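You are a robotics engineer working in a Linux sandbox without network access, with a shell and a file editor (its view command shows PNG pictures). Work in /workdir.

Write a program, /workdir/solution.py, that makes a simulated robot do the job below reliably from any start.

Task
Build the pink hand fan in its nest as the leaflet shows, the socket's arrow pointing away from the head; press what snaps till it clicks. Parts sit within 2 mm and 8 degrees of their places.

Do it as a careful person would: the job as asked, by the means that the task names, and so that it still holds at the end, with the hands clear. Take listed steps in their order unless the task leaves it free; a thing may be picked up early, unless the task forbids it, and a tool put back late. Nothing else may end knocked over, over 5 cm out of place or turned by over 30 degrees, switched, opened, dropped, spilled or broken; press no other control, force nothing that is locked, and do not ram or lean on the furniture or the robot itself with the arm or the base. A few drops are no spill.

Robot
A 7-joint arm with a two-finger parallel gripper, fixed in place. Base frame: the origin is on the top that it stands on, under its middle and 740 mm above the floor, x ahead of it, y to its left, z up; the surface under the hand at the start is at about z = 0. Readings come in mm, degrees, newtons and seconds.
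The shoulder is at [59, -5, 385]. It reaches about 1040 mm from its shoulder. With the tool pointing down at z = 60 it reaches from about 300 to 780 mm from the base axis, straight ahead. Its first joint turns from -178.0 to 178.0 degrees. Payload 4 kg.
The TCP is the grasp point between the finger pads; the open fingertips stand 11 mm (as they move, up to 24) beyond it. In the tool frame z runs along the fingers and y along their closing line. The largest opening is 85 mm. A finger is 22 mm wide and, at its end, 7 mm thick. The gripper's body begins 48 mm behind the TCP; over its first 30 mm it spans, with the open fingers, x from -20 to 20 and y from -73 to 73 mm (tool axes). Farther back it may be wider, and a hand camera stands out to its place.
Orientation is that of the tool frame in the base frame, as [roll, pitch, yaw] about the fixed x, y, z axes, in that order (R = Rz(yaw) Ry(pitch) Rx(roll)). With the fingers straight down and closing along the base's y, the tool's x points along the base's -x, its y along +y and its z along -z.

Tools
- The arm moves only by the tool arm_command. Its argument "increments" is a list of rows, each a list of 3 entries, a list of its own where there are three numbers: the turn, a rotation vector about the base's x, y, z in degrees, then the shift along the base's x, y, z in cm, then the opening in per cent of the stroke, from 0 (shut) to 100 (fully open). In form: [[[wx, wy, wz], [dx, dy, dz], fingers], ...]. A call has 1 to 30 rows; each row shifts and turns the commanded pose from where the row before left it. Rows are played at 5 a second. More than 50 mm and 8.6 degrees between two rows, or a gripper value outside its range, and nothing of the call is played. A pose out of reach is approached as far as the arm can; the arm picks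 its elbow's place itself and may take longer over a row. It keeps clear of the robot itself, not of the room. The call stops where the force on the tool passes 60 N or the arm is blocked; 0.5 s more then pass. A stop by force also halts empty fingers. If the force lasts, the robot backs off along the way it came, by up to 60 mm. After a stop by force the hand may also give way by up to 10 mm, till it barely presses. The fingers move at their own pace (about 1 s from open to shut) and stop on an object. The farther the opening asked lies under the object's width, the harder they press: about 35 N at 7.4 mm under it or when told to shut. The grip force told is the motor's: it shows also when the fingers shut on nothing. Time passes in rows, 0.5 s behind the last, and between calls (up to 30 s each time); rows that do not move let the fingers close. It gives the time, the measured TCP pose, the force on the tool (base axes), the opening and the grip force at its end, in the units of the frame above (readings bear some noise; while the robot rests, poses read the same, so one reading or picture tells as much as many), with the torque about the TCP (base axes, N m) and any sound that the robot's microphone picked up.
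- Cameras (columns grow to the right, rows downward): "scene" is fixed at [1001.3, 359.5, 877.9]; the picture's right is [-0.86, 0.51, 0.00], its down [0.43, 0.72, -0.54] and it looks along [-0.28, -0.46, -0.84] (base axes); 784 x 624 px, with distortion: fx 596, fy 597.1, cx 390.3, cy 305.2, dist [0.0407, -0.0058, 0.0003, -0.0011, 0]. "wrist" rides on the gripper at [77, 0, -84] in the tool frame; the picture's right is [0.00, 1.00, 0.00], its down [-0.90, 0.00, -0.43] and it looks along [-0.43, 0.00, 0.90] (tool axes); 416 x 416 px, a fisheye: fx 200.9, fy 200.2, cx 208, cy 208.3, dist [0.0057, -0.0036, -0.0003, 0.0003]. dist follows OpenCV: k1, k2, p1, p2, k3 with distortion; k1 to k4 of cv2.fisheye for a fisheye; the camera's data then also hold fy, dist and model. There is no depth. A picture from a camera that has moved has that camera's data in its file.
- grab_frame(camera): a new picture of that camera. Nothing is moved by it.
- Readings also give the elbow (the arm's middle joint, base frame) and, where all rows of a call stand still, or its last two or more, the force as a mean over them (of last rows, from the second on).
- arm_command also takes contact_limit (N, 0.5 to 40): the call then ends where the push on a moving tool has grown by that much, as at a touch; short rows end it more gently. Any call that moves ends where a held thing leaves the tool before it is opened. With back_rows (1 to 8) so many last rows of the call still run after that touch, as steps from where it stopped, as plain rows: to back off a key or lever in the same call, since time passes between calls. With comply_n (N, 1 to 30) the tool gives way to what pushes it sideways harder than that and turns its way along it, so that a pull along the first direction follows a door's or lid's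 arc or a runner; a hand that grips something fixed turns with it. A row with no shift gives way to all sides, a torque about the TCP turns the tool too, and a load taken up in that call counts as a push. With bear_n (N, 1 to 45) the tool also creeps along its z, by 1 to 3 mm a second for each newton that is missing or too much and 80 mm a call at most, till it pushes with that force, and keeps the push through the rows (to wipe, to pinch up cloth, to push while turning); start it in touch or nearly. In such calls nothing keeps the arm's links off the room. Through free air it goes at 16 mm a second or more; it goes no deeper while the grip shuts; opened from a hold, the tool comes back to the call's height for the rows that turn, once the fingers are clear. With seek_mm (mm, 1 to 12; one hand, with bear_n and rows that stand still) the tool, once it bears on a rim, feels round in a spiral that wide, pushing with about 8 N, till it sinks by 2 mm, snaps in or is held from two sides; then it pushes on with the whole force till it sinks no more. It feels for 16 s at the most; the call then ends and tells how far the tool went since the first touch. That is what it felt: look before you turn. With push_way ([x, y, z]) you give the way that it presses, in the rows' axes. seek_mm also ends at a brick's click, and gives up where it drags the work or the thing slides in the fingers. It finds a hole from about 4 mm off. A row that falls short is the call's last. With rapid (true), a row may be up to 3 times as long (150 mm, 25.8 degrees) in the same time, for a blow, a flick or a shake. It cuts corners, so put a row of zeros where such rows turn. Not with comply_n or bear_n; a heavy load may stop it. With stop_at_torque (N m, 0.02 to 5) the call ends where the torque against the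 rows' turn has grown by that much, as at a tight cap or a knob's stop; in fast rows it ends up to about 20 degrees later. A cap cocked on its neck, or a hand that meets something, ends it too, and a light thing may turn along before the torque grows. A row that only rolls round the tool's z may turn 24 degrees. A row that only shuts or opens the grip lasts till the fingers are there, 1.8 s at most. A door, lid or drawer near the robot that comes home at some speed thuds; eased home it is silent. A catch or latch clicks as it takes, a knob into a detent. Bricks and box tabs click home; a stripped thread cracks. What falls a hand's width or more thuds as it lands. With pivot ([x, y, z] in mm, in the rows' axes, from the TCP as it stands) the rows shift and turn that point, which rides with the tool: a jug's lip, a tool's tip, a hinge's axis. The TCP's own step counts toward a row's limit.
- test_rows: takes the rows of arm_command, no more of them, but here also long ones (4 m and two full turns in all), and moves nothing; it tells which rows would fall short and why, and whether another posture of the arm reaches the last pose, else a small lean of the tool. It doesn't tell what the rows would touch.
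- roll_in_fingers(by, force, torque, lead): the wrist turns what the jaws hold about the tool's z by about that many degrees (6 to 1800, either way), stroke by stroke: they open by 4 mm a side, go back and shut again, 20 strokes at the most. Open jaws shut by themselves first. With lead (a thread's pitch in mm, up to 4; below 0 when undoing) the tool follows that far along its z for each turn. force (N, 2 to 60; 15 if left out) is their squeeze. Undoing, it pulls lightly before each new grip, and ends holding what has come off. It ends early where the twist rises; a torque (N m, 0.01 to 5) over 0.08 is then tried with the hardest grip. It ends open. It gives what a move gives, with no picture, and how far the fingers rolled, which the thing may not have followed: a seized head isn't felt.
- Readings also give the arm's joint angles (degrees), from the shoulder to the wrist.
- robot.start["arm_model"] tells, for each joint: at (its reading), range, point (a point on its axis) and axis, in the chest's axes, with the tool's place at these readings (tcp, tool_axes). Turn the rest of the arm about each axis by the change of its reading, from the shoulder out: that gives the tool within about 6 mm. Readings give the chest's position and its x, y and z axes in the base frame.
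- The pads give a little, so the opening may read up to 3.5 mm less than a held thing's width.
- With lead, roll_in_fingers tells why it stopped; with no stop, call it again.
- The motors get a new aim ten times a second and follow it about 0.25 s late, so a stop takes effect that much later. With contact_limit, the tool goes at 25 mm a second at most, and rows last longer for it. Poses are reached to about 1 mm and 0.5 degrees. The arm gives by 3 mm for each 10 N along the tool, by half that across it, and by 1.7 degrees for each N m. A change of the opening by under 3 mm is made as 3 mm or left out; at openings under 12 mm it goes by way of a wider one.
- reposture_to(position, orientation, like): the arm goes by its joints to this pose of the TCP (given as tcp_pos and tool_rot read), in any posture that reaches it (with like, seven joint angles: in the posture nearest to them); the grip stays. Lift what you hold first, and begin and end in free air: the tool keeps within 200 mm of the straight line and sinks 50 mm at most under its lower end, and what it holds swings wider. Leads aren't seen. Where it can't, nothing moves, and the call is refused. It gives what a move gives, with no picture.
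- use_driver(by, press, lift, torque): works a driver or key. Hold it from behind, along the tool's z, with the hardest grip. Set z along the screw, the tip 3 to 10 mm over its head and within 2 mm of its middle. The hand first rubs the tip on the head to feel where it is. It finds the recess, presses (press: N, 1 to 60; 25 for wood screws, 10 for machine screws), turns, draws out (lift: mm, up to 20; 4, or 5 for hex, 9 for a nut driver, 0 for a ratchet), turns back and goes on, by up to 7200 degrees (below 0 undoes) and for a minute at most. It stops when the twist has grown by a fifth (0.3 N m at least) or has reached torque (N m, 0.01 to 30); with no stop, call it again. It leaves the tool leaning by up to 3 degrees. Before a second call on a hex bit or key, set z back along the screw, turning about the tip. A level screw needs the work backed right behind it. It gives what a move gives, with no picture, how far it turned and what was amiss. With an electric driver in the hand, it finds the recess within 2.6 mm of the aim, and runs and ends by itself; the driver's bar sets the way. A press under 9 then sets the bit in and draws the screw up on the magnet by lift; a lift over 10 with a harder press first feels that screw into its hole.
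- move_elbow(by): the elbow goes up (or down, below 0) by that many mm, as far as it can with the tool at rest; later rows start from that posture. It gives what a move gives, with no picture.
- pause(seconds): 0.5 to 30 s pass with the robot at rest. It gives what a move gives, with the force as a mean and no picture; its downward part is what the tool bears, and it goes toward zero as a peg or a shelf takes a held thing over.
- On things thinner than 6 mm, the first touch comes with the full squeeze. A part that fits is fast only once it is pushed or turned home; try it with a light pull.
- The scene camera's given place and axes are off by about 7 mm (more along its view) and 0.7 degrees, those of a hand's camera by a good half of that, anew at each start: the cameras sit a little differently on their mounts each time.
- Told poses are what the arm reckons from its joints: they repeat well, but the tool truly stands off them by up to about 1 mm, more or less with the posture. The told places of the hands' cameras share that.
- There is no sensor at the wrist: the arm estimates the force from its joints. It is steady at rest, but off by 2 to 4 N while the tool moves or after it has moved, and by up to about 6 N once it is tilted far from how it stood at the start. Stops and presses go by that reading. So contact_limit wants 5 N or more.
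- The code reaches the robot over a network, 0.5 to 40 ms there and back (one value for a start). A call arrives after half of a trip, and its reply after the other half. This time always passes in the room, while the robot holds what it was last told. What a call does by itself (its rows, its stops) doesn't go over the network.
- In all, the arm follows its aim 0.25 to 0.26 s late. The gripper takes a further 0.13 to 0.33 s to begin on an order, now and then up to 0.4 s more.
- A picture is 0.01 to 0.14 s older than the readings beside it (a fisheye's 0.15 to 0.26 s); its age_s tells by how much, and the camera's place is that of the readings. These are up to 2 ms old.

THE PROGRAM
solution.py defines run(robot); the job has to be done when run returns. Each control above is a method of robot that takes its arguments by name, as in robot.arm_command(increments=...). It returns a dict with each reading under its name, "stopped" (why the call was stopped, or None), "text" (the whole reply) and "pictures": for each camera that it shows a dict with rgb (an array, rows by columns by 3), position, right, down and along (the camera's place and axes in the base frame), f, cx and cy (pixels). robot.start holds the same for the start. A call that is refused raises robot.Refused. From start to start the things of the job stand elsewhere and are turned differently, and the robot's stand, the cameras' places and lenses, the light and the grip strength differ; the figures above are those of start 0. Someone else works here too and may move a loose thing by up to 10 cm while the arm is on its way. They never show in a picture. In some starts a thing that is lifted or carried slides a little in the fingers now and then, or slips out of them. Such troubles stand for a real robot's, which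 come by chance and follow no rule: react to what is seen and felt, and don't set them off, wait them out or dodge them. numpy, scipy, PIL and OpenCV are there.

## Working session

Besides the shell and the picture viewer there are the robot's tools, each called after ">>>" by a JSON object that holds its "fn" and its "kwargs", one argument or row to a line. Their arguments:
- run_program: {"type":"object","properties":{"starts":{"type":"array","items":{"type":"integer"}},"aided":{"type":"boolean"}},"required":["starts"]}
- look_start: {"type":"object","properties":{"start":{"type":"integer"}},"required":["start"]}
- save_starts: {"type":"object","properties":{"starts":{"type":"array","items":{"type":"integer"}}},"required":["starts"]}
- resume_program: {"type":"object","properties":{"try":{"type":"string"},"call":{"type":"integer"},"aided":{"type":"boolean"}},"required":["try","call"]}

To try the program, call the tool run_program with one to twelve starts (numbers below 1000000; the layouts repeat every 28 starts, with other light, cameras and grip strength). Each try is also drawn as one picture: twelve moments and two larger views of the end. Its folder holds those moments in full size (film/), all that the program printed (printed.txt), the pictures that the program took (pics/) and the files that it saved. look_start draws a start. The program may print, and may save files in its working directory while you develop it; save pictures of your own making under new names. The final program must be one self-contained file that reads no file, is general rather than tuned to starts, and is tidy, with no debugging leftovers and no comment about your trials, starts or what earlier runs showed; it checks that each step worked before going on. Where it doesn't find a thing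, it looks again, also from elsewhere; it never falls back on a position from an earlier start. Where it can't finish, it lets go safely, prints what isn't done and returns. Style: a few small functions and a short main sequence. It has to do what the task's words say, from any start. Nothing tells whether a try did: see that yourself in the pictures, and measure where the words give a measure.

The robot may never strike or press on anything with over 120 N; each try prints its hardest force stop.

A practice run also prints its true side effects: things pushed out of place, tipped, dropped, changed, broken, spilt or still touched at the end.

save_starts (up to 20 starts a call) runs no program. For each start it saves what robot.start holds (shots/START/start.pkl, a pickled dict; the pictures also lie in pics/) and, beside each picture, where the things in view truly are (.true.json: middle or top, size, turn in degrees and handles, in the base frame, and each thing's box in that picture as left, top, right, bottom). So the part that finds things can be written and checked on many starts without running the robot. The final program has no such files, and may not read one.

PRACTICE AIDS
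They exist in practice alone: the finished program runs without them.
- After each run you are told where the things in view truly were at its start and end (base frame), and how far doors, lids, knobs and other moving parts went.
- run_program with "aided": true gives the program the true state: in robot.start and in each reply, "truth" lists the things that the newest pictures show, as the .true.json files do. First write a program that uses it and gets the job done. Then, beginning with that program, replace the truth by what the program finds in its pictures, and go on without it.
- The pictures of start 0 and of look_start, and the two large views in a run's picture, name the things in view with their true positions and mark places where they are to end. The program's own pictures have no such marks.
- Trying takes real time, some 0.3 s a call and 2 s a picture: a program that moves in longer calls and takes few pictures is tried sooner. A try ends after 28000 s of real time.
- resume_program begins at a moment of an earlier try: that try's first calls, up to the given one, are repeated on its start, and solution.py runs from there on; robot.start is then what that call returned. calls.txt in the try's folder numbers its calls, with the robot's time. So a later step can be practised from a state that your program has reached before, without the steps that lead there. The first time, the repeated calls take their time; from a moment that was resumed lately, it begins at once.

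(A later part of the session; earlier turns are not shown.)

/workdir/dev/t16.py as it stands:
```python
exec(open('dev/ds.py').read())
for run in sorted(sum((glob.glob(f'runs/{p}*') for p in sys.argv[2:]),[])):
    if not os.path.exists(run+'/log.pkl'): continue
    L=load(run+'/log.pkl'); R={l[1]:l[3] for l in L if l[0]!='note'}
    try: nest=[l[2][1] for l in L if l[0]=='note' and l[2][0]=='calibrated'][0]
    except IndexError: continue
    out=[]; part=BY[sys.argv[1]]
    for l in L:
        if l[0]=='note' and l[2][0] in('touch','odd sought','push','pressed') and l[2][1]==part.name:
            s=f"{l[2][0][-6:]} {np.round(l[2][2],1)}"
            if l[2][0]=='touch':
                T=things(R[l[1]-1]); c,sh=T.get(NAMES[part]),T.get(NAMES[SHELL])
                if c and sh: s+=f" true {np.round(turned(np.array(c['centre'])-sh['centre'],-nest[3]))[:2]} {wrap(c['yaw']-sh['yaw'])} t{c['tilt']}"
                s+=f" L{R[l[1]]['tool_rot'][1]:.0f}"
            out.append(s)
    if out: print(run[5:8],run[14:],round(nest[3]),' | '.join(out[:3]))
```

```bash
cd /workdir && sed -n 420,800p dev/main.py
```

```text
        return np.concatenate([((view.project(placed(own, moved)) - pixels) * across).sum(1) - d[len(free)]
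                               for view, (own, pixels, across) in found] + [0.05 * d[:len(free) + 1]]
                              + ([(mount + d[-6:]) * [1, 1, 1, .1, .1, .1]] if extra else []))

    for reach in reaches:
        found = [(view, measure_edge(view, rows, pose, reach)) for view in views for rows in part.edges]
        fit = least_squares(misfit, np.zeros(len(free) + 1 + extra), loss='cauchy', f_scale=reach / 5)
        pose = unpack(fit.x)
        mount = mount + fit.x[-6:] if extra else None
    count = sum(len(own) for _, (own, _, _) in found)
    shown = sum(view.shows(edge_points(view, rows, pose)[0]).sum() for view in views for rows in part.edges)
    return pose, mount, (abs(fit.fun[:count]) < 0.7).sum() / max(shown, 10)


def mark_colour(view, part, pose):
    """The mean colour at the places of the part's marks."""
    return view.sample(view.project(placed([part.marks], pose)))[0].mean(0)


def has_hole(view, pose):
    """Tells the cover from the shell, which has the same outline."""
    red = view.sample(view.project(placed([[[34, 0, 15], [-34, 0, 15]]], pose)))[0, :, 0]
    return red.min() < 0.45 * red.max()


def ends_right(view, part, pose):
    """Whether the end of a long part that is nearer to the camera is where it should be."""
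    (length, width), top = part.patches[0][0].max(0), part.patches[0][1]
    side = np.sign(turned(view.origin - pose[:3], -pose[3])[0])
    bands = [list(product(side * (length + by + np.arange(-1, 2)), np.linspace(-0.6, 0.6, 7) * width, [top]))
             for by in (-6, 7)]
    inside, outside = coloured(view.colours(placed(bands, pose)), part.colour).mean(1)
    note('ends', part.name, inside, outside)
    return inside > 0.3 and outside < 0.7


def locate(view, part, centre, spread, yaw, step=1.0):
    """How well an upright loose part shows near centre, from 0 to 1, and its exact pose.

    Of the yaws at which the part looks the same, it takes the one nearest yaw.
    """
    score, pose = match(view, part, centre, spread, step)
    if score < 0.4:
        return 0.0, pose
    pose[2:] = floor_height(view, part, pose), pose[3] if part.period else yaw
    if part is HOUSING:
        pose = refine([view], part, pose, (0, 1), reaches=(3, 3, 2))[0]
        pose[3] = max(range(360), key=lambda turn: mark_colour(view, part, [*pose[:3], turn]) @ PINKNESS)
    fits = [refine([view], part, pose + [0, 0, 0, turn], (0, 1, 3) if part.faces else (0, 1),
                   reaches=(5 if part.period else 3, 3, 2, 2, 1.5)) for turn in (0, 180)[:1 + (part.period == 360)]]
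    pose, _, share = max(fits, key=lambda fit: fit[2] * mark_colour(view, part, fit[0])[0]) if part.marks else fits[0]
    pose[3] = yaw + wrap(pose[3] - yaw, part.period or 360)
    if part in (SHELL, COVER) and has_hole(view, pose) != (part is COVER):
        return 0.0, pose
    return score * share, pose


def surely_upright(view, part, pose, quality):
    """A closer check for a part that fell, as the block and the button have much the same outline on every side."""
    if part is BUTTON and quality < 0.77:
        rings = placed([np.insert(disc(r), 2, 10.5, 1) for r in (2, 6.5)], pose)
        middle, round_it = view.sample(view.project(rings))[..., 0]
        return round_it.max() < 0.7 * np.median(middle)
    return quality > 0.45 and (part is not BLOCK or mark_colour(view, part, pose)[0] > 130)


def candidates(views, part, need, spread=180):
    """The likeliest poses of an upright part in overview pictures, within spread of where they were taken."""
    found = [locate(view, part, view.origin[:2] + offset, 62, 0, 1.25)
             for view, offset in product(views, product(range(60 - spread, spread, 120), repeat=2))]
    best = []
    for quality, pose in sorted(found, key=lambda f: -f[0]):
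        if quality > need and all(apart(pose, other) > 15 for other in best):
            note('candidate', part.name, quality, pose)
            best.append(pose)
    return best[:3]


def silhouette(view, part, pose, z):
    """Points round what an upright part hides, in this view, of the level z."""
    rays = placed([[*point, h] for point in part.patches[0][0] for h in (0, part.height)], pose) - view.origin
    return view.origin + rays * (z - view.origin[2]) / rays[:, 2:]


def outlines(mask, part, points):
    """The outlines of the patches of a mask over a grid of points that have about the size of a part."""
    mask = cv2.morphologyEx(mask, cv2.MORPH_OPEN, np.ones((2, 2)), anchor=(1, 1))
    mask = cv2.morphologyEx(mask, cv2.MORPH_CLOSE, np.ones((2 * int(part.size / 10) + 1,) * 2))
    for blob in cv2.findContours(mask, cv2.RETR_EXTERNAL, cv2.CHAIN_APPROX_SIMPLE)[0]:
        width, length = sorted(cv2.minAreaRect(blob)[1])
        longest = 1.5 * part.size + (20 if part is HOUSING else 2)
        if 0.6 * part.size < length < longest and width > max(0.6 * part.thickness, 9.7):
            yield points[0, 0, :2] - 1 + cv2.convexHull(blob)[:, 0]


def over_plate(points, nest, margin=0.0):
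    """Which points lie over the nest's plate, or within a margin of it."""
    return np.all(abs(turned(points[..., :2] - nest[:2], -nest[3]) - [31.5, 0]) < np.add([110, 45], margin), -1)


def lumps(view, part, centre, spread, nest, known):
    """The outlines of the patches with a part's colour and about its size, but for the nest and known parts."""
    points = grid(centre, 2 + part.thickness / 2, spread + part.size, 1)
    names = view.colours(points)
    own = np.uint8(coloured(names, part.colour) & ~(over_plate(points, nest, 3) & coloured(names, 'grey')))
    for other, pose in known:
        hull = cv2.convexHull(np.int32((silhouette(view, other, pose, points[0, 0, 2]) - points[0, 0])[:, :2].round()))
        cv2.polylines(cv2.fillConvexPoly(own, hull, 0), [hull], True, 0, 4)
    return outlines(own, part, points)


def changed(old, new, points):
    """At which points of a grid two views from the same place differ by more than a shift of a millimetre."""
    was, now = (colour_features(cv2.blur(view.sample(view.project(points)), (3, 3))) for view in (old, new))
    return np.linalg.norm(now - now.clip(cv2.erode(was, None), cv2.dilate(was, None)), axis=-1) > 0.07


def newcomers(pairs, part, nest):
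    """The height at which pairs of views agree best on what has changed round the nest, and its outlines there."""
    options = []
    for z in range(5, 75, 3):
        points = grid(placed([31.5, 0, 0], nest), z, 150, 1)
        near = over_plate(points, nest, min(part.size + 8, 35))
        one, other = (changed(old, new, points) & near for old, new in pairs)
        options.append(((one & other).sum() / ((one | other).sum() + 1), z, np.uint8(one & other), points))
    _, z, mask, points = max(options, key=lambda option: option[0])
    return z, sorted(outlines(mask, part, points), key=lambda outline: -cv2.contourArea(np.float32(outline)))


def footprints(pose, width, gaps):
    """Points under both fingers, at those distances from the sides of a part."""
    return placed(list(product((-13, -6, 0, 6, 13), np.outer((-1, 1), width / 2 + np.array(gaps)).ravel(), [8])), pose)


def finger_room(view, part, pose, width):
    """How much of the ground under both fingers is bare, with no tray's rim in their way, from 0 to 1."""
    names = view.colours(footprints(pose, width, (4, 9, 15))[None])
    shares = np.mean(names == 'table'), np.mean(names == 'tray')
    return sum(shares) if part.thickness / 2 - 10 > TRAY_RIM else max(shares)


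def with_room(view, part, pose):
    """The part, with only those turns of the hand that leave the fingers most room."""
    rooms = {turn: finger_room(view, part, pose + [0, 0, 0, turn], part.width) for turn in part.turns}
    return replace(part, turns=[turn for turn in rooms if rooms[turn] > max(rooms.values()) - 0.2])


def rough_shape(part, outline, room, liked, liking):
    """A box round an outline and its pose, turned near the liked yaw so that the fingers have room at its sides."""
    options, area = [], cv2.contourArea(np.float32(outline))
    for yaw, aside in product(liked + np.arange(-90, 90, 7.5), (0, -4, 4, -8, 8)):
        own = turned(outline, -yaw)
        length, width = np.ptp(own, axis=0)
        pose = np.array([*turned((own.min(0) + own.max(0)) / 2 + [aside, 0], yaw), 0, yaw])
        narrow = np.clip(np.log(length / width), -0.6, 0.6) * (-1 if part.flat and not part.period else 1)
        cost = 0.01 * abs(aside) + liking * abs(yaw - liked) + 0.4 * length * width / area + (width > 72)
        options.append((room(pose, width) + 0.25 * narrow - cost, length, width, pose))
    _, length, width, pose = max(options, key=lambda option: option[0])
    grip = max(part.thickness / 2 - 10, 1.5)
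    return replace(part, patches=[(box(length, width), part.thickness, part.colour)], width=width, grip=grip, low=grip,
                   height=max(length, part.height), period=180, askew=15, ledge=False, setback=CAMERA_AHEAD,
                   fallen=True), pose


def find_trays(view):
    """The middles of the blue trays."""
    points = grid((400, 0), TRAY_FLOOR, 750, 4)
    blue = cv2.morphologyEx(np.uint8(view.colours(points) == 'tray'), cv2.MORPH_OPEN, np.ones((3, 3)))
    blobs = cv2.findContours(blue, cv2.RETR_EXTERNAL, cv2.CHAIN_APPROX_SIMPLE)[0]
    boxes = [cv2.minAreaRect(blob) for blob in blobs if 20000 < 16 * cv2.contourArea(blob) < 80000]
    return [points[0, 0, :2] + 4 * np.array(middle) for middle, size, _ in boxes if 4 * max(size) < 310]


# ---------------------------------------------------------------- moving

def bearing(point):
    return np.degrees(np.arctan2(point[1] - SHOULDER[1], point[0] - SHOULDER[0]))


def reachable(pose, margin=0, shifts=0):
    """Whether the arm reaches a hand pose, or that pose with each of the shifts."""
    wrist = shifts + pose[:3] - hand_rotation(*pose[3:]).apply([0, 0, WRIST_TO_TCP])
    distance = np.linalg.norm(wrist - SHOULDER, axis=-1)
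    return (WRIST_RANGE[0] + margin < distance) & (distance < WRIST_RANGE[1] - margin)


def within_reach(pose, margin=0):
    """The nearest hand pose on the same bearing that the arm reaches."""
    pose = np.array(pose, float)
    step = turned([-5 if np.linalg.norm(pose[:2]) > 500 else 5, 0], bearing(pose))
    for _ in range(60):
        if not reachable(pose, margin):
            pose[:2] += step
    return pose


def hand_at(tip, yaw, lean, gap):
    """The hand's pose that puts the middle of the fingertips at tip."""
    return np.array([*(tip - hand_rotation(yaw, lean).apply([0, 0, tip_length(gap)])), yaw, lean])


def raised(pose, by=0.0, to=None):
    return np.array([*pose[:2], pose[2] + by if to is None else to, *pose[3:]])


def hand_for(pose, hold):
    """The hand's pose that puts a part at pose; hold is the hand's pose in the part's frame."""
    return np.array([*placed(hold[:3], pose), pose[3] + hold[3], hold[4]])


def stance(part, poses, turns, most_lean, setback=0.0):
    """The least leaning hold with which the hand reaches a part at all those poses, or None."""
    def twist(turn):
        return max(abs(wrap(pose[3] + turn - bearing(pose))) for pose in poses)

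    def cost(option):
        askew = abs(wrap(option[0], 180)) * (2.5 if part.period else 0.02)
        return abs(option[1]) + askew + 40 * (abs(option[0]) > 90) + 0.002 * twist(option[0])

    turns = [turn + half for turn in turns for half in (0, 180) if twist(turn + half) <= 175]
    for turn, lean in sorted(product(turns, range(-most_lean, most_lean + 1, 2)), key=cost):
        height = max(part.grip, part.low + 11 * abs(np.sin(np.radians(lean)))) if lean else part.grip
        hold = hand_at(turned([-setback, 0, height], turn), turn, lean, part.width)
        if all(reachable(raised(hand_for(pose, hold), up)) for pose in poses for up in (0, 100)):
            return hold


def any_stance(part, pose, setback=0.0):
    hold = stance(part, [pose], range(-part.askew, part.askew + 1, 5), 32, setback)
    if hold is None:
        raise Failed(f'the {part.name} is out of reach')
    return hold


class Arm:
    """Moves the hand through poses. It keeps track of what the arm was last told, as rows are relative."""

    def __init__(self, robot):
        self.robot, self.reading = robot, robot.start
        self.gap = robot.start['finger_gap']
        self.mount, self.gains, self.home, self.clicked = np.zeros(6), None, None, False
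        self.resync()

    @property
    def tcp(self):
        return np.array(self.reading['tcp_pos'], float)

    @property
    def rotation(self):
        return Rot.from_euler('xyz', self.reading['tool_rot'], degrees=True)

    @property
    def tip(self):
        return self.tcp + self.rotation.apply([0, 0, tip_length(self.reading['finger_gap'])])

    def resync(self):
        self.aim, self.aim_rotation, self.moves = self.tcp, self.rotation, 1
        _, lean, yaw = self.reading['tool_rot']
        wrist = bearing(self.tcp) + self.reading['joint angles'][6]
        self.pose = np.array([*self.tcp, wrist + wrap(yaw - wrist), lean])

    def rows_to(self, goal, step):
        goal = np.array(goal, float)
        goal[3] = bearing(goal) + wrap(goal[3] - bearing(goal))
        way = goal - self.pose
        count = int(np.ceil(max(np.linalg.norm(way[:3]) / step, np.linalg.norm(way[3:]) / 7.5, 1)))
        for pose in np.linspace(self.pose, goal, count + 1)[1:]:
            rotation = hand_rotation(*pose[3:])
            turn, shift = (rotation * self.aim_rotation.inv()).as_rotvec(degrees=True), (pose[:3] - self.aim) / 10
            split = int(max(np.linalg.norm(turn) / 8.5, np.linalg.norm(shift) / 4.9)) + 1
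            yield from [[(turn / split).tolist(), (shift / split).tolist(), self.opening]] * split
            self.aim, self.aim_rotation = pose[:3], rotation
        self.pose = goal

    @property
    def opening(self):
        return float(np.clip(100 * self.gap / STROKE, 0, 100))

    def move(self, *path, step=40.0, rest=0, **options):
        """Plays a path of hand poses and finger gaps. Returns False if it was stopped on the way."""
        rows, still = [], [[0, 0, 0], [0, 0, 0]]
        for item in path:
            if np.ndim(item):
                rows += self.rows_to(item, step)
            else:
                self.gap = item
                rows.append(still + [self.opening])
        rows += [still + [self.opening]] * rest
        for i in range(0, len(rows), 30):
            self.reading = self.robot.arm_command(increments=rows[i:i + 30], **options)
            self.clicked |= 'snap' in self.reading['text'].partition('heard')[2]
            if self.reading['stopped'] or 'out of reach' in self.reading['text']:
                self.resync()
                return False
        if not options and any(np.ndim(item) for item in path):
            self.moves = min(self.moves + 1, 6)
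            self.aim = self.aim + (self.tcp - self.aim) / self.moves
            slip = (self.rotation * self.aim_rotation.inv()).as_rotvec()
            self.aim_rotation = Rot.from_rotvec(slip / self.moves) * self.aim_rotation
        return True

    def travel(self, goal, height=LOOK_Z, gap=None, step=40, rest=3):
        """Goes up, across at that height or more, and down to goal."""
        height = max(height, goal[2], self.pose[2])
        path = [raised(self.pose, to=height)] if height > self.pose[2] + 2 else []
        path += [] if gap is None else [gap]
        path += [within_reach(raised(goal, to=height))] + ([goal] if goal[2] < height else [])
        return self.move(*path, step=step, rest=rest)

    def touch(self, goal, force=7, beyond=0.0):
        """Goes slowly to goal and on beyond it till it meets that force.

        Beyond the goal it aims a little inwards, as the arm gives outwards under a load.
        """
        end = goal + beyond * np.array([*turned([-0.2, 0], bearing(goal)), -1, 0, 0])
        self.move(goal, end, step=4, contact_limit=force)

    def push(self, force):
        """Pushes down on what the hand touches."""
        self.touch(self.pose, force, 0.8 * force + 6)

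    def seek(self, force):
        """Feels round for the seat with what the hand holds, and pushes it in."""
        self.move(rest=3, bear_n=force, seek_mm=3, push_way=[0, 0, -1])
        self.resync()

    def swing_to(self, point):
        """Goes high above a point, with little twisting of the wrist."""
        self.move(within_reach(raised(self.pose, to=max(HIGH_Z, self.pose[2]))))
        twist = np.clip(self.pose[3] - bearing(self.pose), -165, 165)
        self.move(within_reach([*point[:2], HIGH_Z, bearing(point) + twist, 0], margin=30))

    def unwind(self):
        """Takes the posture with the elbow up and the wrist least twisted, high above its home."""
        self.swing_to(self.home)
        yaw, turn = self.home[3], bearing(self.tcp)
        self.reading = self.robot.reposture_to(position=self.tcp.tolist(), orientation=[180, 0, wrap(yaw)],
                                               like=[turn, 40, 0, 80, 0, 60, wrap(yaw - turn)])
        self.resync()

    def look(self):
        view = View(self.robot.grab_frame(camera='wrist')['pictures']['wrist'], self.reading, self.mount, self.gains)
        self.gains = view.gains
        return view

    def look_at(self, point, yaw, z=LOOK_Z, lean=0, setback=CAMERA_AHEAD):
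        """A picture with open fingers from above point, or from as near to there as the arm gets."""
        goal = within_reach([*(point[:2] - turned([setback, 0], yaw)), z, yaw, lean])
        flipped = abs(self.reading['joint angles'][4]) > 100
        if flipped or not self.travel(goal, gap=STROKE):
            note('odd unwind', flipped)
            self.unwind()
            if not self.travel(goal, gap=STROKE):
                raise Failed('the hand did not get to where it should look from')
        return self.look()


# ---------------------------------------------------------------- the job

class Builder:
    def __init__(self, robot):
        self.robot, self.arm = robot, Arm(robot)
        self.nest, self.trays, self.built = None, [], []
        self.stock = {}     # for each part, where it seemed to lie before the work began
        self.frames = {}    # for each host, the nest's frame as it follows from how the host sits
        self.lie = 0.0      # the yaw of the last part found
        self.hint = None    # where the present part was last known to be
        self.upsets = 0     # how many tries with it have failed since it fell or was rolled over, the fall included
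        self.empty = []     # where the fingers have shut on nothing since it was last held
        self.bench = None   # the free place on which it is rolled over
        self.rolls = 0
        self.level = 0.0    # the error in the heights that the hand feels

    def find_nest(self):
        """Finds the trays and, roughly, the nest between them. Ends with the hand high above it."""
        arm, picture = self.arm, self.robot.start['pictures']['scene']
        for place in ((380, 0), (380, -200), (380, 200), None):
            scene = View(picture)
            self.trays = find_trays(scene)
            if len(self.trays) == 2:
                score, pose = match(scene, NEST, np.mean(self.trays, 0), 250, 3)
```

```bash
cd /workdir && sed -n 800,1190p dev/main.py
```

```text
                score, pose = match(scene, NEST, np.mean(self.trays, 0), 250, 3)
                note('nest', self.trays, score, pose)
                if score > 0.4:
                    arm.home = pose
                    arm.unwind()
                    return pose
            if place:
                arm.swing_to(place)
                picture = self.robot.grab_frame(camera='scene')['pictures']['scene']
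        raise Failed('the nest and its trays were not found')

    def calibrate(self, pose):
        """Measures the nest from several sides, and with it how the wrist camera sits on its mount."""
        arm, views = self.arm, []
        for x, turn, z, lean in ((70, 0, 135, 0), (130, 0, 90, 0), (70, -70, 90, 0), (90, 45, 90, 0), (90, 0, 90, 20)):
            yaw = pose[3] + turn * np.sign(wrap(pose[3] - bearing(pose)))
            views.append(arm.look_at(placed([x, 0, 0], pose), yaw, z, lean))
            if len(views) == 1:
                pose = refine(views, NEST, match(views[0], NEST, pose, 40, 1.5)[1], (0, 1, 2, 3), reaches=(10, 6, 3))[0]
                pose[2] = 0
        self.nest, arm.mount, share = refine(views, NEST, pose, mount=arm.mount, reaches=(12, 8, 5, 3, 2, 1.5))
        note('calibrated', self.nest, arm.mount, share)
        if share < 0.5:
            raise Failed('the nest could not be measured')
        self.lie = self.nest[3]

    def survey(self, z=150, turn=0):
        """Overview pictures of the trays and the nest."""
        places = sorted([*self.trays, self.nest[:2]], key=lambda p: -turned(p, -self.nest[3])[0])
        yaw = self.nest[3] - turn * np.sign(wrap(self.nest[3] - bearing(self.nest)))
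        return [self.arm.look_at(place, yaw, z, setback=65) for place in places]

    def take_stock(self):
        views = self.survey()
        self.stock = {part: candidates(views, part, 0.42)[:1] for part in STEPS}

    def others(self, view, part):
        """The parts that are built or still to come, with their poses as this view shows them or else as known."""
        known = [(other, self.seat(other)) for other in self.built]
        for other in after(part):
            for earlier in self.stock[other]:
                quality, pose = locate(view, other, earlier, 50, 0, 1.25)
                known.append((other, pose if quality > 0.45 else earlier))
        return known

    def mistaken(self, view, part, pose, quality=0.0):
        """Whether what lies at pose is rather one of the later parts."""
        return any(locate(view, other, pose, 8, 0)[0] > max(quality, 0.6) for other in after(part))

    def off_fan(self, pose):
        return apart(pose, placed(np.linspace([-45, 0, 0], [HEAD_X, 0, 0]), self.nest)).min() > 30

    def strays(self, view, part, centre, spread):
        """What may be a fallen part, the nearest first: lumps on open ground, away from the fan."""
        room, found = partial(finger_room, view, part), []
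        for outline in lumps(view, part, centre, spread, self.nest, self.others(view, part)):
            shape, pose = rough_shape(part, outline, room, self.lie, 0.0015 * min(self.upsets, 3))
            if (apart(pose, centre) < spread and self.off_fan(pose) and room(pose, shape.width) > 0.55
                    and not self.mistaken(view, part, pose)):
                found.append((shape, raised(pose, floor_height(view, shape, pose))))
        return sorted(found, key=lambda f: apart(f[1], centre))

    def relief(self, points):
        """The height of the nest, or of what is built in it, under points."""
        x, y = turned(points[:, :2] - self.nest[:2], -self.nest[3]).T
        cradle, collar = (abs(x) < 65) & (abs(y) < 27), abs(np.hypot(x - HEAD_X, y) - 30) < 2
        heights = [LOOSE_TOP * cradle * (abs(x) > 33), 25 * cradle, 19.5 * collar, 8 * over_plate(points, self.nest)]
        for part in self.built:
            (body, top, _), (middle, foot) = part.patches[0], part.seat
            covered = [cv2.pointPolygonTest(np.float32(body), point, False) > 0 for point in zip(x - middle, y)]
            heights.append((foot + top) * np.array(covered))
        return np.max(heights, 0)

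    def nest_views(self, part):
        """Two pictures of the end of the nest to which a part is brought."""
        places = (90, 160) if part.seat[0] == HEAD_X else (90, 10)
        return [self.arm.look_at(placed([x, 0, 0], self.nest), self.nest[3], 130) for x in places]

    def on_nest(self, part, before):
        """The rough shape and the pose of a part that has come to lie on or against the nest since those views."""
        z, found = newcomers(list(zip(before, self.nest_views(part))), part, self.nest)
        found = [outline for outline in found if over_plate(outline, self.nest, 8).any()]
        note('odd nest', part.name, z, *[turned(o.mean(0) - self.nest[:2], -self.nest[3]) for o in found])
        if not found:
            return None

        def lowest(pose, width):
            return max(z - 8, self.relief(footprints(pose, width, (0, 4, 8, 11))).max() + 1.5)

        shape, pose = rough_shape(part, found[0], lambda *place: -lowest(*place) / 12, self.lie,
                                  0.0015 * min(self.upsets, 3))
        pose[2] = max(z - part.size / 2, 0)
        shape.grip = shape.low = lowest(pose, shape.width) - pose[2]
        shape.height, shape.room = 75 - pose[2], 7
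        note('odd lies', turned(pose - self.nest, -self.nest[3]), 2 * shape.patches[0][0].max(0), shape.grip + pose[2])
        return shape, pose

    def room_behind(self, pose):
        """How far the hand may stand behind a pose. It stays over the trays, as a wall may stand beyond them."""
        return turned(pose[:2] - np.array(self.trays), -self.nest[3])[:, 0].max() + 90

    def inspect(self, part, guess, need):
        """Looks closely where a part should be. Returns the shape in which it lies and its pose, or None."""
        shape, seen = part, False
        for _ in range(3):
            room = self.room_behind(guess)
            if room < CAMERA_AHEAD:
                self.lie = self.nest[3] + wrap(self.lie - self.nest[3], 180)
            guess = np.array([*guess[:2], TRAY_FLOOR, self.lie + wrap(guess[3] - self.lie, 180) * bool(part.period)])
            setback = np.clip(room, 0, shape.setback) if seen or room > -30 else room
            try:
                turn, lean = any_stance(part, guess, setback)[3:]
                view = self.arm.look_at(guess, guess[3] + turn, LOOK_Z + 10 * (part is HOUSING), lean,
                                        setback - 24 * np.sin(np.radians(lean)))
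            except Failed as trouble:
                note('odd', trouble)
                return None
            quality, pose = locate(view, part, guess, 35, self.lie)
            note('fit', part.name, quality, pose)
            upright = (quality > need and self.off_fan(pose) and all(apart(pose, place) > 6 for place in self.empty)
                       and not (self.upsets and self.mistaken(view, part, pose, quality)))
            found = []
            if upright and self.upsets < 4:
                found = [(with_room(view, part, pose) if self.upsets else part, pose)]
            if self.upsets > (upright and surely_upright(view, part, pose, quality)):
                found = self.strays(view, part, guess, 45 if found else 75) + found
                note('odd strays', part.name, *[np.r_[p, 2 * s.patches[0][0].max(0)] for s, p in found])
            if not found:
                return None
            shape, pose = found[0]
            if apart(pose, guess) < 15 and setback >= 0:
                return shape, pose
            guess, seen = pose, True

    def guesses(self, part):
        """Places to look at, each with how well the part has to show there. Takes new overviews as needed."""
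        if self.hint is not None:
            yield self.hint, 0.47
        if not self.upsets:
            yield from ((pose, 0.47) for pose in self.stock[part])
        for z, turn, need, spread in ((150, 0, 0.47, 180), (190, 25, 0.35, 180), (190, -25, 0.35, 300)):
            views = self.survey(z, turn)
            yield from ((pose, need) for pose in candidates(views, part, need - 0.08, spread))
            self.upsets = max(self.upsets, z > 150)
            for view in views * bool(self.upsets):
                yield from ((pose, need) for _, pose in self.strays(view, part, view.origin, spread + 20)[:2])

    def find(self, part):
        """The shape in which a loose part lies, and its pose."""
        for guess, need in self.guesses(part):
            found = self.inspect(part, guess, need)
            if found:
                self.hint, self.lie = found[1], found[1][3] + 50 * found[0].fallen
                return found
        raise Failed(f'the {part.name} was not found')

    def grasp(self, part, pose, hold, deeper=0.0):
        """Grips a part, as much deeper than planned as the fingers get, and returns the hold that it truly has."""
        arm, hold, room = self.arm, raised(hold, self.level), part.room
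        hand = hand_for(pose, hold)
        deeper = 8 if part.ledge and not hold[4] else deeper
        arm.travel(raised(hand, part.height - part.grip + 6), gap=part.width + room, rest=0)
        arm.touch(hand, 6 if deeper else 8, deeper)
        if arm.tcp[2] > hand[2] + 2 and room > 8 and not part.fallen:   # a tray's rim may be in the way
            note('odd narrow', part.name, arm.tcp - hand[:3])
            arm.move(raised(hand, to=arm.tcp[2] + 3), part.width + room / 2 - 1, rest=1)
            arm.touch(hand, 6 if deeper else 8, deeper)
        if arm.tcp[2] < hand[2] + (12 if part.fallen else 2):
            arm.move(0, rest=1)
            note('grasp', part.name, arm.tcp - hand[:3], arm.reading['finger_gap'], arm.reading['ft_force'])
            if arm.reading['finger_gap'] < 5:
                self.empty.append(pose)
            elif part.fallen:
                part.width = arm.reading['finger_gap']
            if abs(arm.reading['finger_gap'] - part.width) < (4 if part.period and wrap(hold[3], 180) else 2.5):
                self.empty.clear()
                return hold + [*turned(turned(arm.tcp - hand[:3], -hand[3]) * [1, 0, 1], hold[3]), 0, 0]
        note('odd grasp', part.name, arm.tcp - hand[:3], arm.reading['finger_gap'])
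        arm.move(part.width + room, raised(arm.pose, to=max(LOOK_Z, arm.pose[2] + 20)))
        raise Missed(f'the {part.name} could not be gripped')

    def holds(self, part):
        return self.arm.gap == 0 and self.arm.reading['finger_gap'] > part.width - 4

    def clearance(self, part, start, goal):
        """The height at which a part passes over the loose parts and what is built on its way."""
        way = np.linspace(start[:2], goal[:2], 30)
        passed = [other for other in self.built
                  if apart(way, self.seat(other)).min() < radius(other) + radius(part) + 10]
        return 7 + max([LOOSE_TOP] + [other.seat[1] + other.height for other in passed])

    def carry(self, part, hold, place):
        """Carries the held part to above a place, or lets it down where it is if it can't get there."""
        arm, hand = self.arm, hand_for(place, hold)
        top = self.clearance(part, arm.tip, hand) + hold[2] + 11 * abs(np.sin(np.radians(hold[4])))
        top = max(top, arm.pose[2] + 15)
        arrived = (arm.move(raised(arm.pose, 12), raised(arm.pose, to=top), step=15)
                   and arm.travel(raised(hand, to=top), top, step=25))
        note('carried', part.name, arm.reading['stopped'], arm.reading['finger_gap'])
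        if not arrived or not self.holds(part):
            self.hint = np.array([*arm.tip, arm.pose[3] - hold[3]])
            if self.holds(part):
                arm.touch(raised(arm.pose, to=hold[2] - 3), 6)
                self.let_go()
            raise Lost(f'the {part.name} was lost on its way')

    def let_go(self, spare=4.0):
        arm, held = self.arm, self.arm.reading['finger_gap']
        arm.move(held + spare, rest=2)
        if arm.reading['finger_gap'] < held + 0.8:   # the gripper may leave out a small step
            note('odd open', held, arm.reading['finger_gap'])
            arm.move(held + spare + 2.5, rest=3)
        arm.move(raised(arm.pose, 12), raised(arm.pose, 30), step=12)

    def set_down(self, part, hold, place):
        self.carry(part, hold, place)
        self.hint = place
        self.arm.touch(hand_for(place, hold), 6, beyond=36 if part.fallen else 6)
        self.let_go()

    def free_place(self, part, yaw, holds=None):
        """A place near the nest with room around the part, which the arm reaches well with each of those holds."""
        ground = 'tray' if part is BOARD else 'table'   # the board has the table's colour
        points = grid(self.nest, TRAY_FLOOR * (ground == 'tray'), 240, 2)
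        free = self.arm.look_at(self.nest, self.nest[3], 150, setback=65).colours(points) == ground
        free = cv2.medianBlur(np.uint8(np.pad(free[2:-2, 2:-2], 2)), 3)
        room = 2 * cv2.distanceTransform(free, cv2.DIST_L2, 5)
        value = np.minimum(room, part.width / 2 + (50 if holds else 30)) - 0.1 * apart(points, self.nest)
        for hold, z in product(holds or [hand_at([0, 0, part.grip], 0, 0, part.width)], (0, 100)):
            value[~reachable(hand_for(np.array([0, 0, z, yaw]), hold), 30, points)] -= 100
        best = np.unravel_index(value.argmax(), value.shape)
        note('free place', turned(points[best] - self.nest[:3], -self.nest[3]), room[best], value[best])
        return np.array([*points[best], yaw])

    def fetch(self, part, pose, place, deeper=0.0):
        """Brings a part that lies awkwardly to a place where it can be taken for fitting."""
        self.set_down(part, self.grasp(part, pose, any_stance(part, pose), deeper), place)

    def roll_over(self, part, shape, pose):
        """Brings a fallen part to a free place or, once it lies there, rolls it over by swinging the hand."""
        arm, leans = self.arm, (-62, 46) if part.flat else (-55, 38)
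        lying = hand_at([7, 0, shape.grip + 9], 0, leans[0], shape.width)
        standing = hand_at([0, 0, max(np.ptp(shape.patches[0][0][:, 0]) / 2 - 7, 10)], 0, leans[1], shape.width)
        if self.bench is None:
            yaw = self.nest[3] + 180 * (abs(wrap(self.nest[3] - bearing(self.nest))) > 45)
            self.bench = self.free_place(shape, yaw, (lying, standing))
        self.lie = self.bench[3]
        pose[3] = self.lie + wrap(pose[3] - self.lie, 180)
        if apart(pose, self.bench) > 35 or part.long:
            self.upsets = 1
            return self.fetch(shape, pose, self.bench)
        if abs(pose[3] - self.lie) > 25:
            self.fetch(shape, pose, self.bench)
            pose = self.bench
        arm.travel(within_reach([*pose[:2], LOOK_Z, pose[3], 0]))
        self.grasp(shape, pose, lying)
        self.set_down(shape, standing, self.bench)
        arm.move(within_reach([*arm.pose[:2], 130, arm.pose[3], 0]))
        self.upsets, self.rolls = 1, self.rolls + 1
        self.lie += 90 * (self.rolls % 4 == 3)

    def seat(self, part):
        frame = self.frames.get(part.host, self.nest)
        return np.array([*placed([part.seat[0], 0, part.seat[1]], frame), frame[3]])

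    def insert(self, part, hand):
        """Lowers the held part into its seat, feeling for it if need be. Returns whether it may be let go."""
        arm, hand = self.arm, raised(hand, part.slide)

        def stuck(by=3.2):
            return self.holds(part) and not arm.clicked and (arm.tcp[2] > hand[2] + by or apart(arm.tcp, hand) > 4.5)

        arm.touch(hand, beyond=0 if part.slide else 8)
        note('touch', part.name, turned(arm.tcp - hand[:3], -self.nest[3]))
        for again in range(3 if part.long else 1):   # a long part may sink at one end only
            if not stuck(3.2 if part.snaps or again else 1.5):
                break
            if again:
                arm.move(raised(hand, to=arm.tcp[2] + 1), step=2, rest=1)
            arm.seek(22 if part.firm else 12)
            note('odd sought', part.name, turned(arm.tcp - hand[:3], -self.nest[3]))
            if part.slide and arm.tcp[2] < hand[2]:
                arm.move(raised(arm.pose, to=hand[2]))
        if part.firm and self.holds(part) and not arm.clicked and not stuck():
            arm.push(25)
            note('push', part.name, turned(arm.tcp - hand[:3], -self.nest[3]), arm.clicked)
        return not stuck(1.5 if part.slide else 3.2)

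    def press(self, part, force):
        """Presses on the part in its seat with the fingertips. Returns how far it stands above its place."""
        arm, (gap, height) = self.arm, part.feel or (0, part.height)
        hand = hand_at(self.seat(part)[:3] + [0, 0, height], arm.pose[3], 0, gap)
        arm.travel(raised(hand, 15), hand[2] + 15, gap)
        arm.touch(raised(hand, self.level), beyond=8)
        if arm.tcp[2] < hand[2] + 5:
            arm.push(force)
        proud = arm.tcp[2] - hand[2] - self.level
        note('pressed', part.name, proud)
        arm.move(raised(arm.pose, 20))
        return proud

    def align(self, host):
        """Measures how a part sits, as others go into it."""
        seat = self.seat(host)
        view = self.arm.look_at(seat, seat[3], LOOK_Z + 10 * (host is not SHELL), setback=max(host.setback, 20))
        pose, _, share = refine([view], host, seat, (0, 1, 3) if host.period else (0, 1), reaches=(3, 2, 1.5))
        note('check', host.name, turned(pose - seat, -seat[3]), share)
        if share < 0.6 or apart(pose, seat) > 2.5:
            pose = seat
        self.frames[host] = np.array([*(pose[:2] - turned([host.seat[0], 0], pose[3])), 0, pose[3]])

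    def deliver(self, part):
        """Takes a loose part to its seat and returns True or, where that can't be done yet, lays it ready."""
        (shape, pose), seat = self.find(part), self.seat(part)
        if shape.fallen:
            return self.roll_over(part, shape, pose)
        hold = stance(part, [pose, seat], shape.turns, part.lean)
        if hold is None:
            return self.fetch(part, pose, self.free_place(part, seat[3] if part.faces else pose[3]))
        hold = self.grasp(part, pose, hold)
        if part.long and not ends_right(self.arm.look(), part, pose):
            note('odd ends', part.name)
            self.let_go()
            raise Missed(f'the {part.name} was no longer where it had been seen')
        self.carry(part, hold, seat)
        hook(self, part, hold, seat)
        if not self.insert(part, hand_for(seat, hold)):
            note('odd put back', part.name)
            self.set_down(part, hold, pose)
            raise Missed(f'the {part.name} stuck above its seat')
        self.let_go(part.spare)
        return True

    def settle(self, part):
        """Presses home a part that was left at its seat. If it stands proud, takes it out again."""
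        self.hint = None
        proud = 0 if part.snaps and self.arm.clicked else self.press(part, 35 if part.snaps else 10)
        if self.arm.clicked if part.snaps else abs(proud) < (2.5 if part is SHELL else 1.4):
            self.level += proud * (part is SHELL)
            return self.built.append(part)
        note('odd take out', part.name, proud)
        if proud > -1.4 or part is HOUSING:   # the fingertips miss the rim of a housing that is cocked
            pose = self.seat(part) + [0, 0, proud + part.slide, 0]
            place = self.free_place(part, pose[3]) if self.bench is None else np.array([*self.bench[:3], pose[3]])
            self.fetch(replace(part, room=part.spare + 2), pose, place, max(proud, 0))
        raise Missed(f'the {part.name} was not in its place')

    def fit(self, part):
        """Works on a part till it is home."""
        if part.host in self.built[-1:] or part is COVER:
            self.align(part.host)
        self.lie = self.nest[3] if self.upsets else self.lie
        self.hint = self.bench = None
        self.upsets = self.rolls = misses = 0
        self.arm.clicked = missed = False
        before = self.nest_views(part)
        for _ in range(24):
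            try:
                fallen, missed = missed and self.on_nest(part, before), False
                if fallen and apart(fallen[1], self.seat(part)) > 5:
                    self.roll_over(part, *fallen)
                elif fallen or self.deliver(part):
                    return self.settle(part)
            except Missed as trouble:
                print(f'Trying again, as {trouble}.')
                misses, missed = misses + 1, True
                self.upsets = 1 if isinstance(trouble, Lost) else self.upsets + (self.upsets > 0 or misses > 2)
        raise Failed(f'the {part.name} would not go home')

    def withdraw(self):
        """Lets down what the hand may still hold, and takes the hand clear of the work."""
        arm = self.arm
        if arm.gap == 0 and arm.reading['finger_gap'] > 2:
            arm.touch(raised(arm.pose, to=arm.tcp[2] - arm.tip[2] + 2), 6)
            self.let_go()
        arm.move(within_reach(raised(arm.pose, to=200)))


def run(robot):
    builder = Builder(robot)
    try:
        builder.calibrate(builder.find_nest())
        builder.take_stock()
        for part in STEPS:
            builder.fit(part)
        print('The fan is built.')
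    except (Failed, robot.Refused) as trouble:
        print(f'Not done, as {trouble}. Still to fit: ' + ', '.join(part.name for part in STEPS[len(builder.built):]))
    builder.withdraw()
```

```bash
cd /workdir && python3 dev/strip.py && cp dev/final.py solution.py && cat dev/strip.py dev/dbg.py dev/x16.py dev/ed.py; ls runs | tail -5
```

```text
import re
s=open('dev/main.py').read()
s=s.replace("except Failed as trouble:\n                note('odd', trouble)","except Failed:")
s=''.join(l for l in s.splitlines(True) if not re.match(r'\s*(note|hook)\(',l))
assert 'note(' not in s and 'hook(' not in s
open('dev/final.py','w').write(s)

import time as _time, pickle as _pickle, traceback as _tb
_LOG=[]; _ROBOT=[None]; _T0=_time.process_time()
def _fmt(a):
    if isinstance(a,Part): return a.name
    if isinstance(a,View): return '<view>'
    if isinstance(a,(float,np.floating)): return f'{a:.2f}'
    if isinstance(a,(np.ndarray,list,tuple)):
        try: return '['+' '.join(f'{v:.1f}' if abs(v)>=100 else f'{v:.2f}' for v in np.ravel(np.array(a,float)))+']'
        except Exception: return str(a)
    return str(a)
_LINES=[]
def note(*a):
    r=_ROBOT[0]; _LINES.append(f'{r.n if r else 0:4d} '+' '.join(_fmt(x) for x in a))
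    if r is None: print(_LINES[-1])
    else: r.log.append(('note',r.n,[x.name if isinstance(x,Part) else None if isinstance(x,View) else str(x) if isinstance(x,Exception) else x for x in a]))
class _Spy:
    def __init__(s,robot): s._r=robot; s.start=robot.start; s.Refused=robot.Refused; s.n=0; s.log=[]
    def __getattr__(s,name):
        f=getattr(s._r,name)
        def call(**k):
            out=f(**k); s.n+=1
            s.log.append((name,s.n,k,{a:b for a,b in out.items() if a!='pictures'}))
            t=out['text']; st=out['stopped']
            if st and 'by as much as was asked' not in st: note('STOP',st[:200])
            if 'heard' in t: note('HEARD',t.partition('heard')[2].split('\n')[0][:60])
            if 'out of reach' in t: note('REACH')
            return out
        return call
_run=run
def run(robot):
    r=_ROBOT[0]=_Spy(robot)
    try: _run(r)
    except Exception: print(_tb.format_exc()[-900:])
    finally:
        _LINES.append(f'cpu {_time.process_time()-_T0:.0f}')
        open('log.txt','w').write('\n'.join(_LINES)+'\n'); _pickle.dump(r.log,open('log.pkl','wb'))
def hook(*a): pass


def run(robot):
    r=_ROBOT[0]=_Spy(robot); arm=Arm(r); arm.gap=0
    nest=np.array(_NEST)
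    def truth():
        t=arm.reading.get('truth') or []; t=t['things'] if isinstance(t,dict) else t; T={x['name']:x for x in t}
        return ' '.join(str((np.round(turned(np.array(T[n]['centre'])-nest[:3],-nest[3]),0).astype(int).tolist(),T[n]['tilt'],round(wrap(T[n]['yaw']-nest[3])))) for n in _SHOW if n in T)
    base=arm.pose.copy(); base[4]=0; z0=base[2]
    for off in _OFFS:
        goal=base+[*turned(off[:2],nest[3]),0,off[2],0]
        arm.move(raised(arm.pose,to=z0+2),raised(goal,to=z0+2),step=4,rest=2); t0=truth()
        arm.touch(raised(goal,to=z0-_DOWN),beyond=8)
        print(off,np.round(turned(arm.tcp-base[:3],-nest[3]),1),round(wrap(arm.reading['tool_rot'][2]-base[3]),1),t0,'->',truth())
s=open('dev/main.py').read()
def rep(a,b):
    global s
    assert s.count(a)>=1,a
    s=s.replace(a,b)
def between(a,b,new):
    global s
    i=s.index(a); j=s.index(b,i); s=s[:i]+new+s[j:]
import atexit
def done(): open('dev/main.py','w').write(s)
065_start166
065_start167
065_start168
065_start169
066_start159
```

```bash
cd /workdir && grep -n -i "housing" runs/065_start159/log.txt | head -40; sed -n 128,160p runs/065_start159/calls.txt | cut -c1-160
(cat dev/main.py dev/dbg.py dev/x16.py; echo "_NEST=[664,-12.87,0,89.92]; _DOWN=39; _SHOW=['head housing','handle shell']; _OFFS=[(0,0,0)]") > solution.py; python3 dev/t16.py 'head housing' 06 05 | tail -70
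```

```text
10:  19 candidate head housing 0.67 [714.8 284.1 4.00 117.1]
56: 131 fit head housing 0.86 [715.5 284.3 4.00 118.0]
57: 134 grasp head housing [0.14 -0.36 -0.37] 55.90 [0.10 0.60 1.30]
58: 136 carried head housing None 55.60
59: 137 touch head housing [-0.03 -0.97 7.00]
60: 138 odd sought head housing [-1.53 -2.37 6.90]
61: 138 odd put back head housing
62: 140 carried head housing None 55.60
63: 147 odd nest head housing 32
64: 149 fit head housing 0.84 [713.4 283.8 4.00 122.9]
65: 152 grasp head housing [0.44 0.09 0.53] 55.90 [0.10 0.80 1.40]
66: 154 carried head housing None 55.60
67: 155 touch head housing [0.57 -0.80 6.40]
69: 156 odd sought head housing [6.07 0.40 0.70]
70: 156 odd put back head housing
71: 158 carried head housing None 55.10
72: 165 odd nest head housing 17
73: 167 fit head housing 0.86 [712.0 283.4 4.00 131.8]
74: 170 grasp head housing [0.07 -0.55 0.73] 55.90 [-0.30 -0.20 2.70]
75: 172 carried head housing None 55.90
76: 173 touch head housing [-0.13 -0.24 0.10]
77: 178 pressed head housing -0.09
78: 181 check head housing [0.05 -0.58 0.00 0.00] 0.97
128 237.1 s arm_command
129 237.1 s grab_frame
130 239.4 s arm_command
131 239.4 s grab_frame
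132 242.7 s arm_command
133 244.4 s arm_command
134 246.4 s arm_command
135 247.7 s arm_command
136 250.6 s arm_command
137 253.3 s arm_command
138 270.4 s arm_command
139 271.5 s arm_command
140 274.4 s arm_command
141 277.6 s arm_command
142 279.1 s arm_command
143 280.2 s arm_command
144 284.1 s arm_command
145 284.1 s grab_frame
146 285.8 s arm_command
147 285.8 s grab_frame
148 289.4 s arm_command
149 289.4 s grab_frame
150 293.2 s arm_command
151 294.9 s arm_command
152 296.9 s arm_command
153 298.0 s arm_command
154 300.9 s arm_command
155 303.6 s arm_command
156 318.4 s arm_command
157 319.5 s arm_command
158 322.4 s arm_command
159 325.8 s arm_command
160 327.2 s arm_command
051 81 91 touch [-0.  -0.1  0.2] true [86. -2.] 1.0 t0 L-0 | ressed 0.2
051 82 90 touch [ 0.  -0.3  0.1] true [87.  1.] -1.0 t0 L-0 | ressed 0.2
051 83 90 touch [ 0.2 -0.7  0. ] true [87.  1.] 0.0 t0 L-0 | ressed 0.2
051 84 90 touch [-0.2 -0.   0. ] true [87.  1.] 0.0 t0 L-4 | ressed 0.3
051 85 90 touch [-0.2 -1.1  6.9] true [86.  0.] -6.0 t0 L-0 | sought [ 1.3 -4.6  0.9] | touch [ 0.5 -0.8  7.6] true [87.  0.] -1.0 t0 L0
051 86 90 touch [ 0.  -0.3 -0.3] true [87.  1.] 0.0 t0 L0 | ressed -0.1
051 87 90 touch [-0.1 -0.3  0. ] true [87.  1.] 0.0 t0 L0 | ressed -0.3
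051 88 180 touch [-0.3 -0.1  7. ] true [87.  0.] -7.0 t1 L0 | sought [ 1.4 -1.7  4.1] | touch [-0.5 -0.3 -0.3] true [86.  1.] 0.0 t0 L0
053 124 90 touch [-0.7  0.2  7.6] L-6 | sought [-0.3  0.1 -0.2] | ressed -0.2
053 125 90 touch [-0.  -0.1 -0.1] L0 | ressed 0.1
053 126 90 touch [-0.1 -0.8  6.5] L-2 | sought [-0.3  0.4 -1.4] | ressed -0.2
053 127 90 touch [-0.  -0.3  2.4] L-4 | sought [1.5 0.8 1.3] | ressed 0.0
053 128 90 touch [-0.3 -0.5  0.1] L-8 | ressed 0.0
053 129 90 touch [-0.  0.  0.] L0 | ressed -0.1
053 130 90 touch [0.1 0.1 0.2] L-0 | ressed -0.1
053 131 90 touch [-0.3 -0.3 -0.2] L0 | ressed -0.1
053 132 90 touch [-0.6 -0.1  0.3] L-8 | ressed 0.2
053 133 90 touch [-0.5 -0.6  6.7] L-0 | sought [3.4 1.6 3.8] | touch [ 0.8 -1.3  8. ] L-0
053 134 90 touch [-0.7 -1.2  7.6] L0 | sought [-1.8  0.7 -0.1] | ressed 0.1
053 80 90 touch [ 0.  -0.  -0.1] L0 | ressed 0.1
054 133 90 touch [-0.2 -0.1 -0.4] L0 | ressed 0.0
054 135 90 touch [-0.1 -0.3 -0.7] L-8 | ressed -0.2
054 136 90 touch [ 0.5 -0.6  6.8] L0 | sought [0.8 2.3 5. ] | touch [-1.  -0.2 -0.1] L0
054 137 90 touch [-0.1 -0.2  0. ] L-0 | ressed 0.0
054 138 90 touch [0.5 1.  6.9] L0 | sought [ 0.9 -1.  -0.2] | ressed 0.3
054 139 90 touch [ 0.1 -0.2  0. ] L0 | ressed -0.1
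054 140 90 touch [-0.4 -0.1  0.2] L-4 | ressed 0.1
054 141 90 touch [-0.3  0.4 -0.1] L-0 | ressed -0.2
054 142 90 touch [-0.2 -0.1  7.4] L0 | sought [0.1 3.5 0.8] | ressed 0.2
054 143 90 touch [ 0.1 -0.7  0. ] L0 | ressed -0.2
054 144 180 touch [-0.4  1.3  7.4] L-0 | sought [-1.1  0.3 -0.4] | ressed -0.1
054 145 90 touch [-0.1 -0.2  0.2] L-0 | ressed -0.2
055 131 90 touch [ 0.2 -0.4  0.3] L0 | ressed 0.0
055 134 90 touch [-0.7  0.   0.2] L0 | ressed 0.0
055 138 90 touch [-0.4 -1.2  7. ] L-0 | sought [ 0.3 -0.6  6.3] | touch [ 0.2 -0.2 -0.1] L0
055 139 90 touch [-0.4  0.   0.2] L-0 | ressed 0.2
055 142 90 touch [-0.1 -0.4 -0.2] L0 | ressed 0.0
055 145 90 touch [ 0.3 -0.7  0.1] L-0 | ressed 0.0
057 146 90 touch [-0.1 -0.1 -0.1] true [87. -0.] -1.0 t0 L-2 | ressed 0.0
057 149 135 touch [ 0.6 -0.5  0.1] true [88. -0.] 0.0 t0 L-4 | ressed -0.1
057 150 90 touch [ 0.1 -0.6  0.4] true [88. -0.] 0.0 t0 L0 | ressed 0.0
057 152 90 touch [-0.1 -0.3 -0.1] true [87. -0.] 0.0 t0 L-6 | ressed -0.2
057 155 90 touch [-0.1 -1.9  6.5] true [87.  2.] -5.0 t1 L-4 | sought [ 0.  -0.7  5.3] | touch [0.3 0.1 0.2] true [87. -0.] 0.0 t0 L-4
057 157 90 touch [-0.1 -0.1  0.3] true [87.  0.] 0.0 t1 L0 | ressed 0.0
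058 144 180 touch [-0.6  0.8  7.6] true [88.  1.] -1.0 t0 L0 | sought [-0.9  0.1  0. ] | ressed -0.2
058 150 90 touch [-0.  -0.6  0.2] true [88. -0.] 0.0 t0 L0 | ressed -0.1
058 151 90 touch [-0.1 -0.9  7.7] true [86.  0.] 0.0 t0 L-4 | sought [-1.1 -0.  -0.1] | ressed -0.2
058 153 90 touch [-0.3  0.4 -0.2] true [87. -0.] 0.0 t0 L-0 | ressed -0.1
058 154 90 touch [-0.  -0.6 -0.1] true [87.  1.] 0.0 t0 L-2 | ressed 0.1
058 157 90 touch [-0.2 -1.2  6.7] true [86. -0.] 5.0 t0 L-0 | sought [5.  4.6 1.3] | touch [ 0.2 -0.5  0. ] true [86.  1.] 0.0 t0 L0
059 147 90 touch [ 0.4 -0.1 -0.1] true [86. -0.] 0.0 t0 L0 | ressed 0.1
059 150 90 touch [ 0.5 -0.3  0.2] true [87.  1.] 0.0 t0 L0 | ressed 0.1
059 151 90 touch [ 0.2 -0.3  0.2] true [86.  1.] 0.0 t0 L-4 | ressed 0.0
060 130 90 touch [-0.1 -0.5  0. ] true [87.  0.] -1.0 t0 L0 | ressed 0.1
060 131 90 touch [ 0.1 -0.   0.1] true [87.  0.] 0.0 t0 L-0 | ressed 0.1
060 133 90 touch [0.1 0.3 7.2] true [87.  1.] -1.0 t0 L-0 | sought [1.1 1.8 0. ] | ressed 0.3
060 135 90 touch [-0.3 -0.2  0.4] true [86.  0.] -1.0 t0 L-8 | ressed -0.2
060 150 90 touch [ 0.4 -0.2  0.2] true [87. -0.] 0.0 t0 L-0 | ressed 0.1
065 158 90 touch [ 0.5 -0.1  0. ] L-0 | ressed 0.1
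065 159 90 touch [-0. -1.  7.] L-0 | sought [-1.5 -2.4  6.9] | touch [ 0.6 -0.8  6.4] L-0
065 160 90 touch [-0.4  0.1  7.7] L-8 | sought [-0.6 -0.5 -0.3] | ressed 0.3
065 161 90 touch [ 0.6 -0.4 -0.1] L-0 | ressed 0.1
065 162 90 touch [-0.   0.1  0.1] L0 | ressed 0.0
065 163 90 touch [ 0.  -0.4  0.2] L-8 | ressed -0.2
065 164 90 touch [-0.6 -0.4  7.4] L-0 | sought [ 0.4 -0.7  0.2] | ressed 0.0
065 165 90 touch [ 0.2 -0.6  0.2] L0 | ressed 0.0
065 166 90 touch [ 0.3 -0.3  6.5] L0 | sought [3.3 2.  0.4] | ressed -5.4
065 167 90 touch [ 0.  -1.4  7.9] L0 | sought [-0.6 -0.1 -0.2] | ressed 0.1
065 168 90 touch [-0.3 -0.9  7.7] L-4 | sought [-1.5  0.2  0.1] | ressed 0.1
065 169 90 touch [ 0.3 -0.4  0. ] L-0 | ressed -0.1
```

```bash
cd /workdir && (cat dev/main.py dev/dbg.py dev/x16.py; echo "_NEST=[664,-12.87,0,89.92]; _DOWN=39; _SHOW=['head housing','handle shell']; _OFFS=[(0,0,-5),(0,0,-4),(0,0,-3),(0,0,-2),(0,0,-6),(0,0,-7),(0,0,-8),(0,0,-5),(0,0.7,-5),(0,-0.7,-5),(0.7,0,-5),(-0.7,0,-5),(0,1.4,-5),(0,-1.4,-5),(1.4,0,-5),(-1.4,0,-5)]") > solution.py
```

```text
(no output)
```

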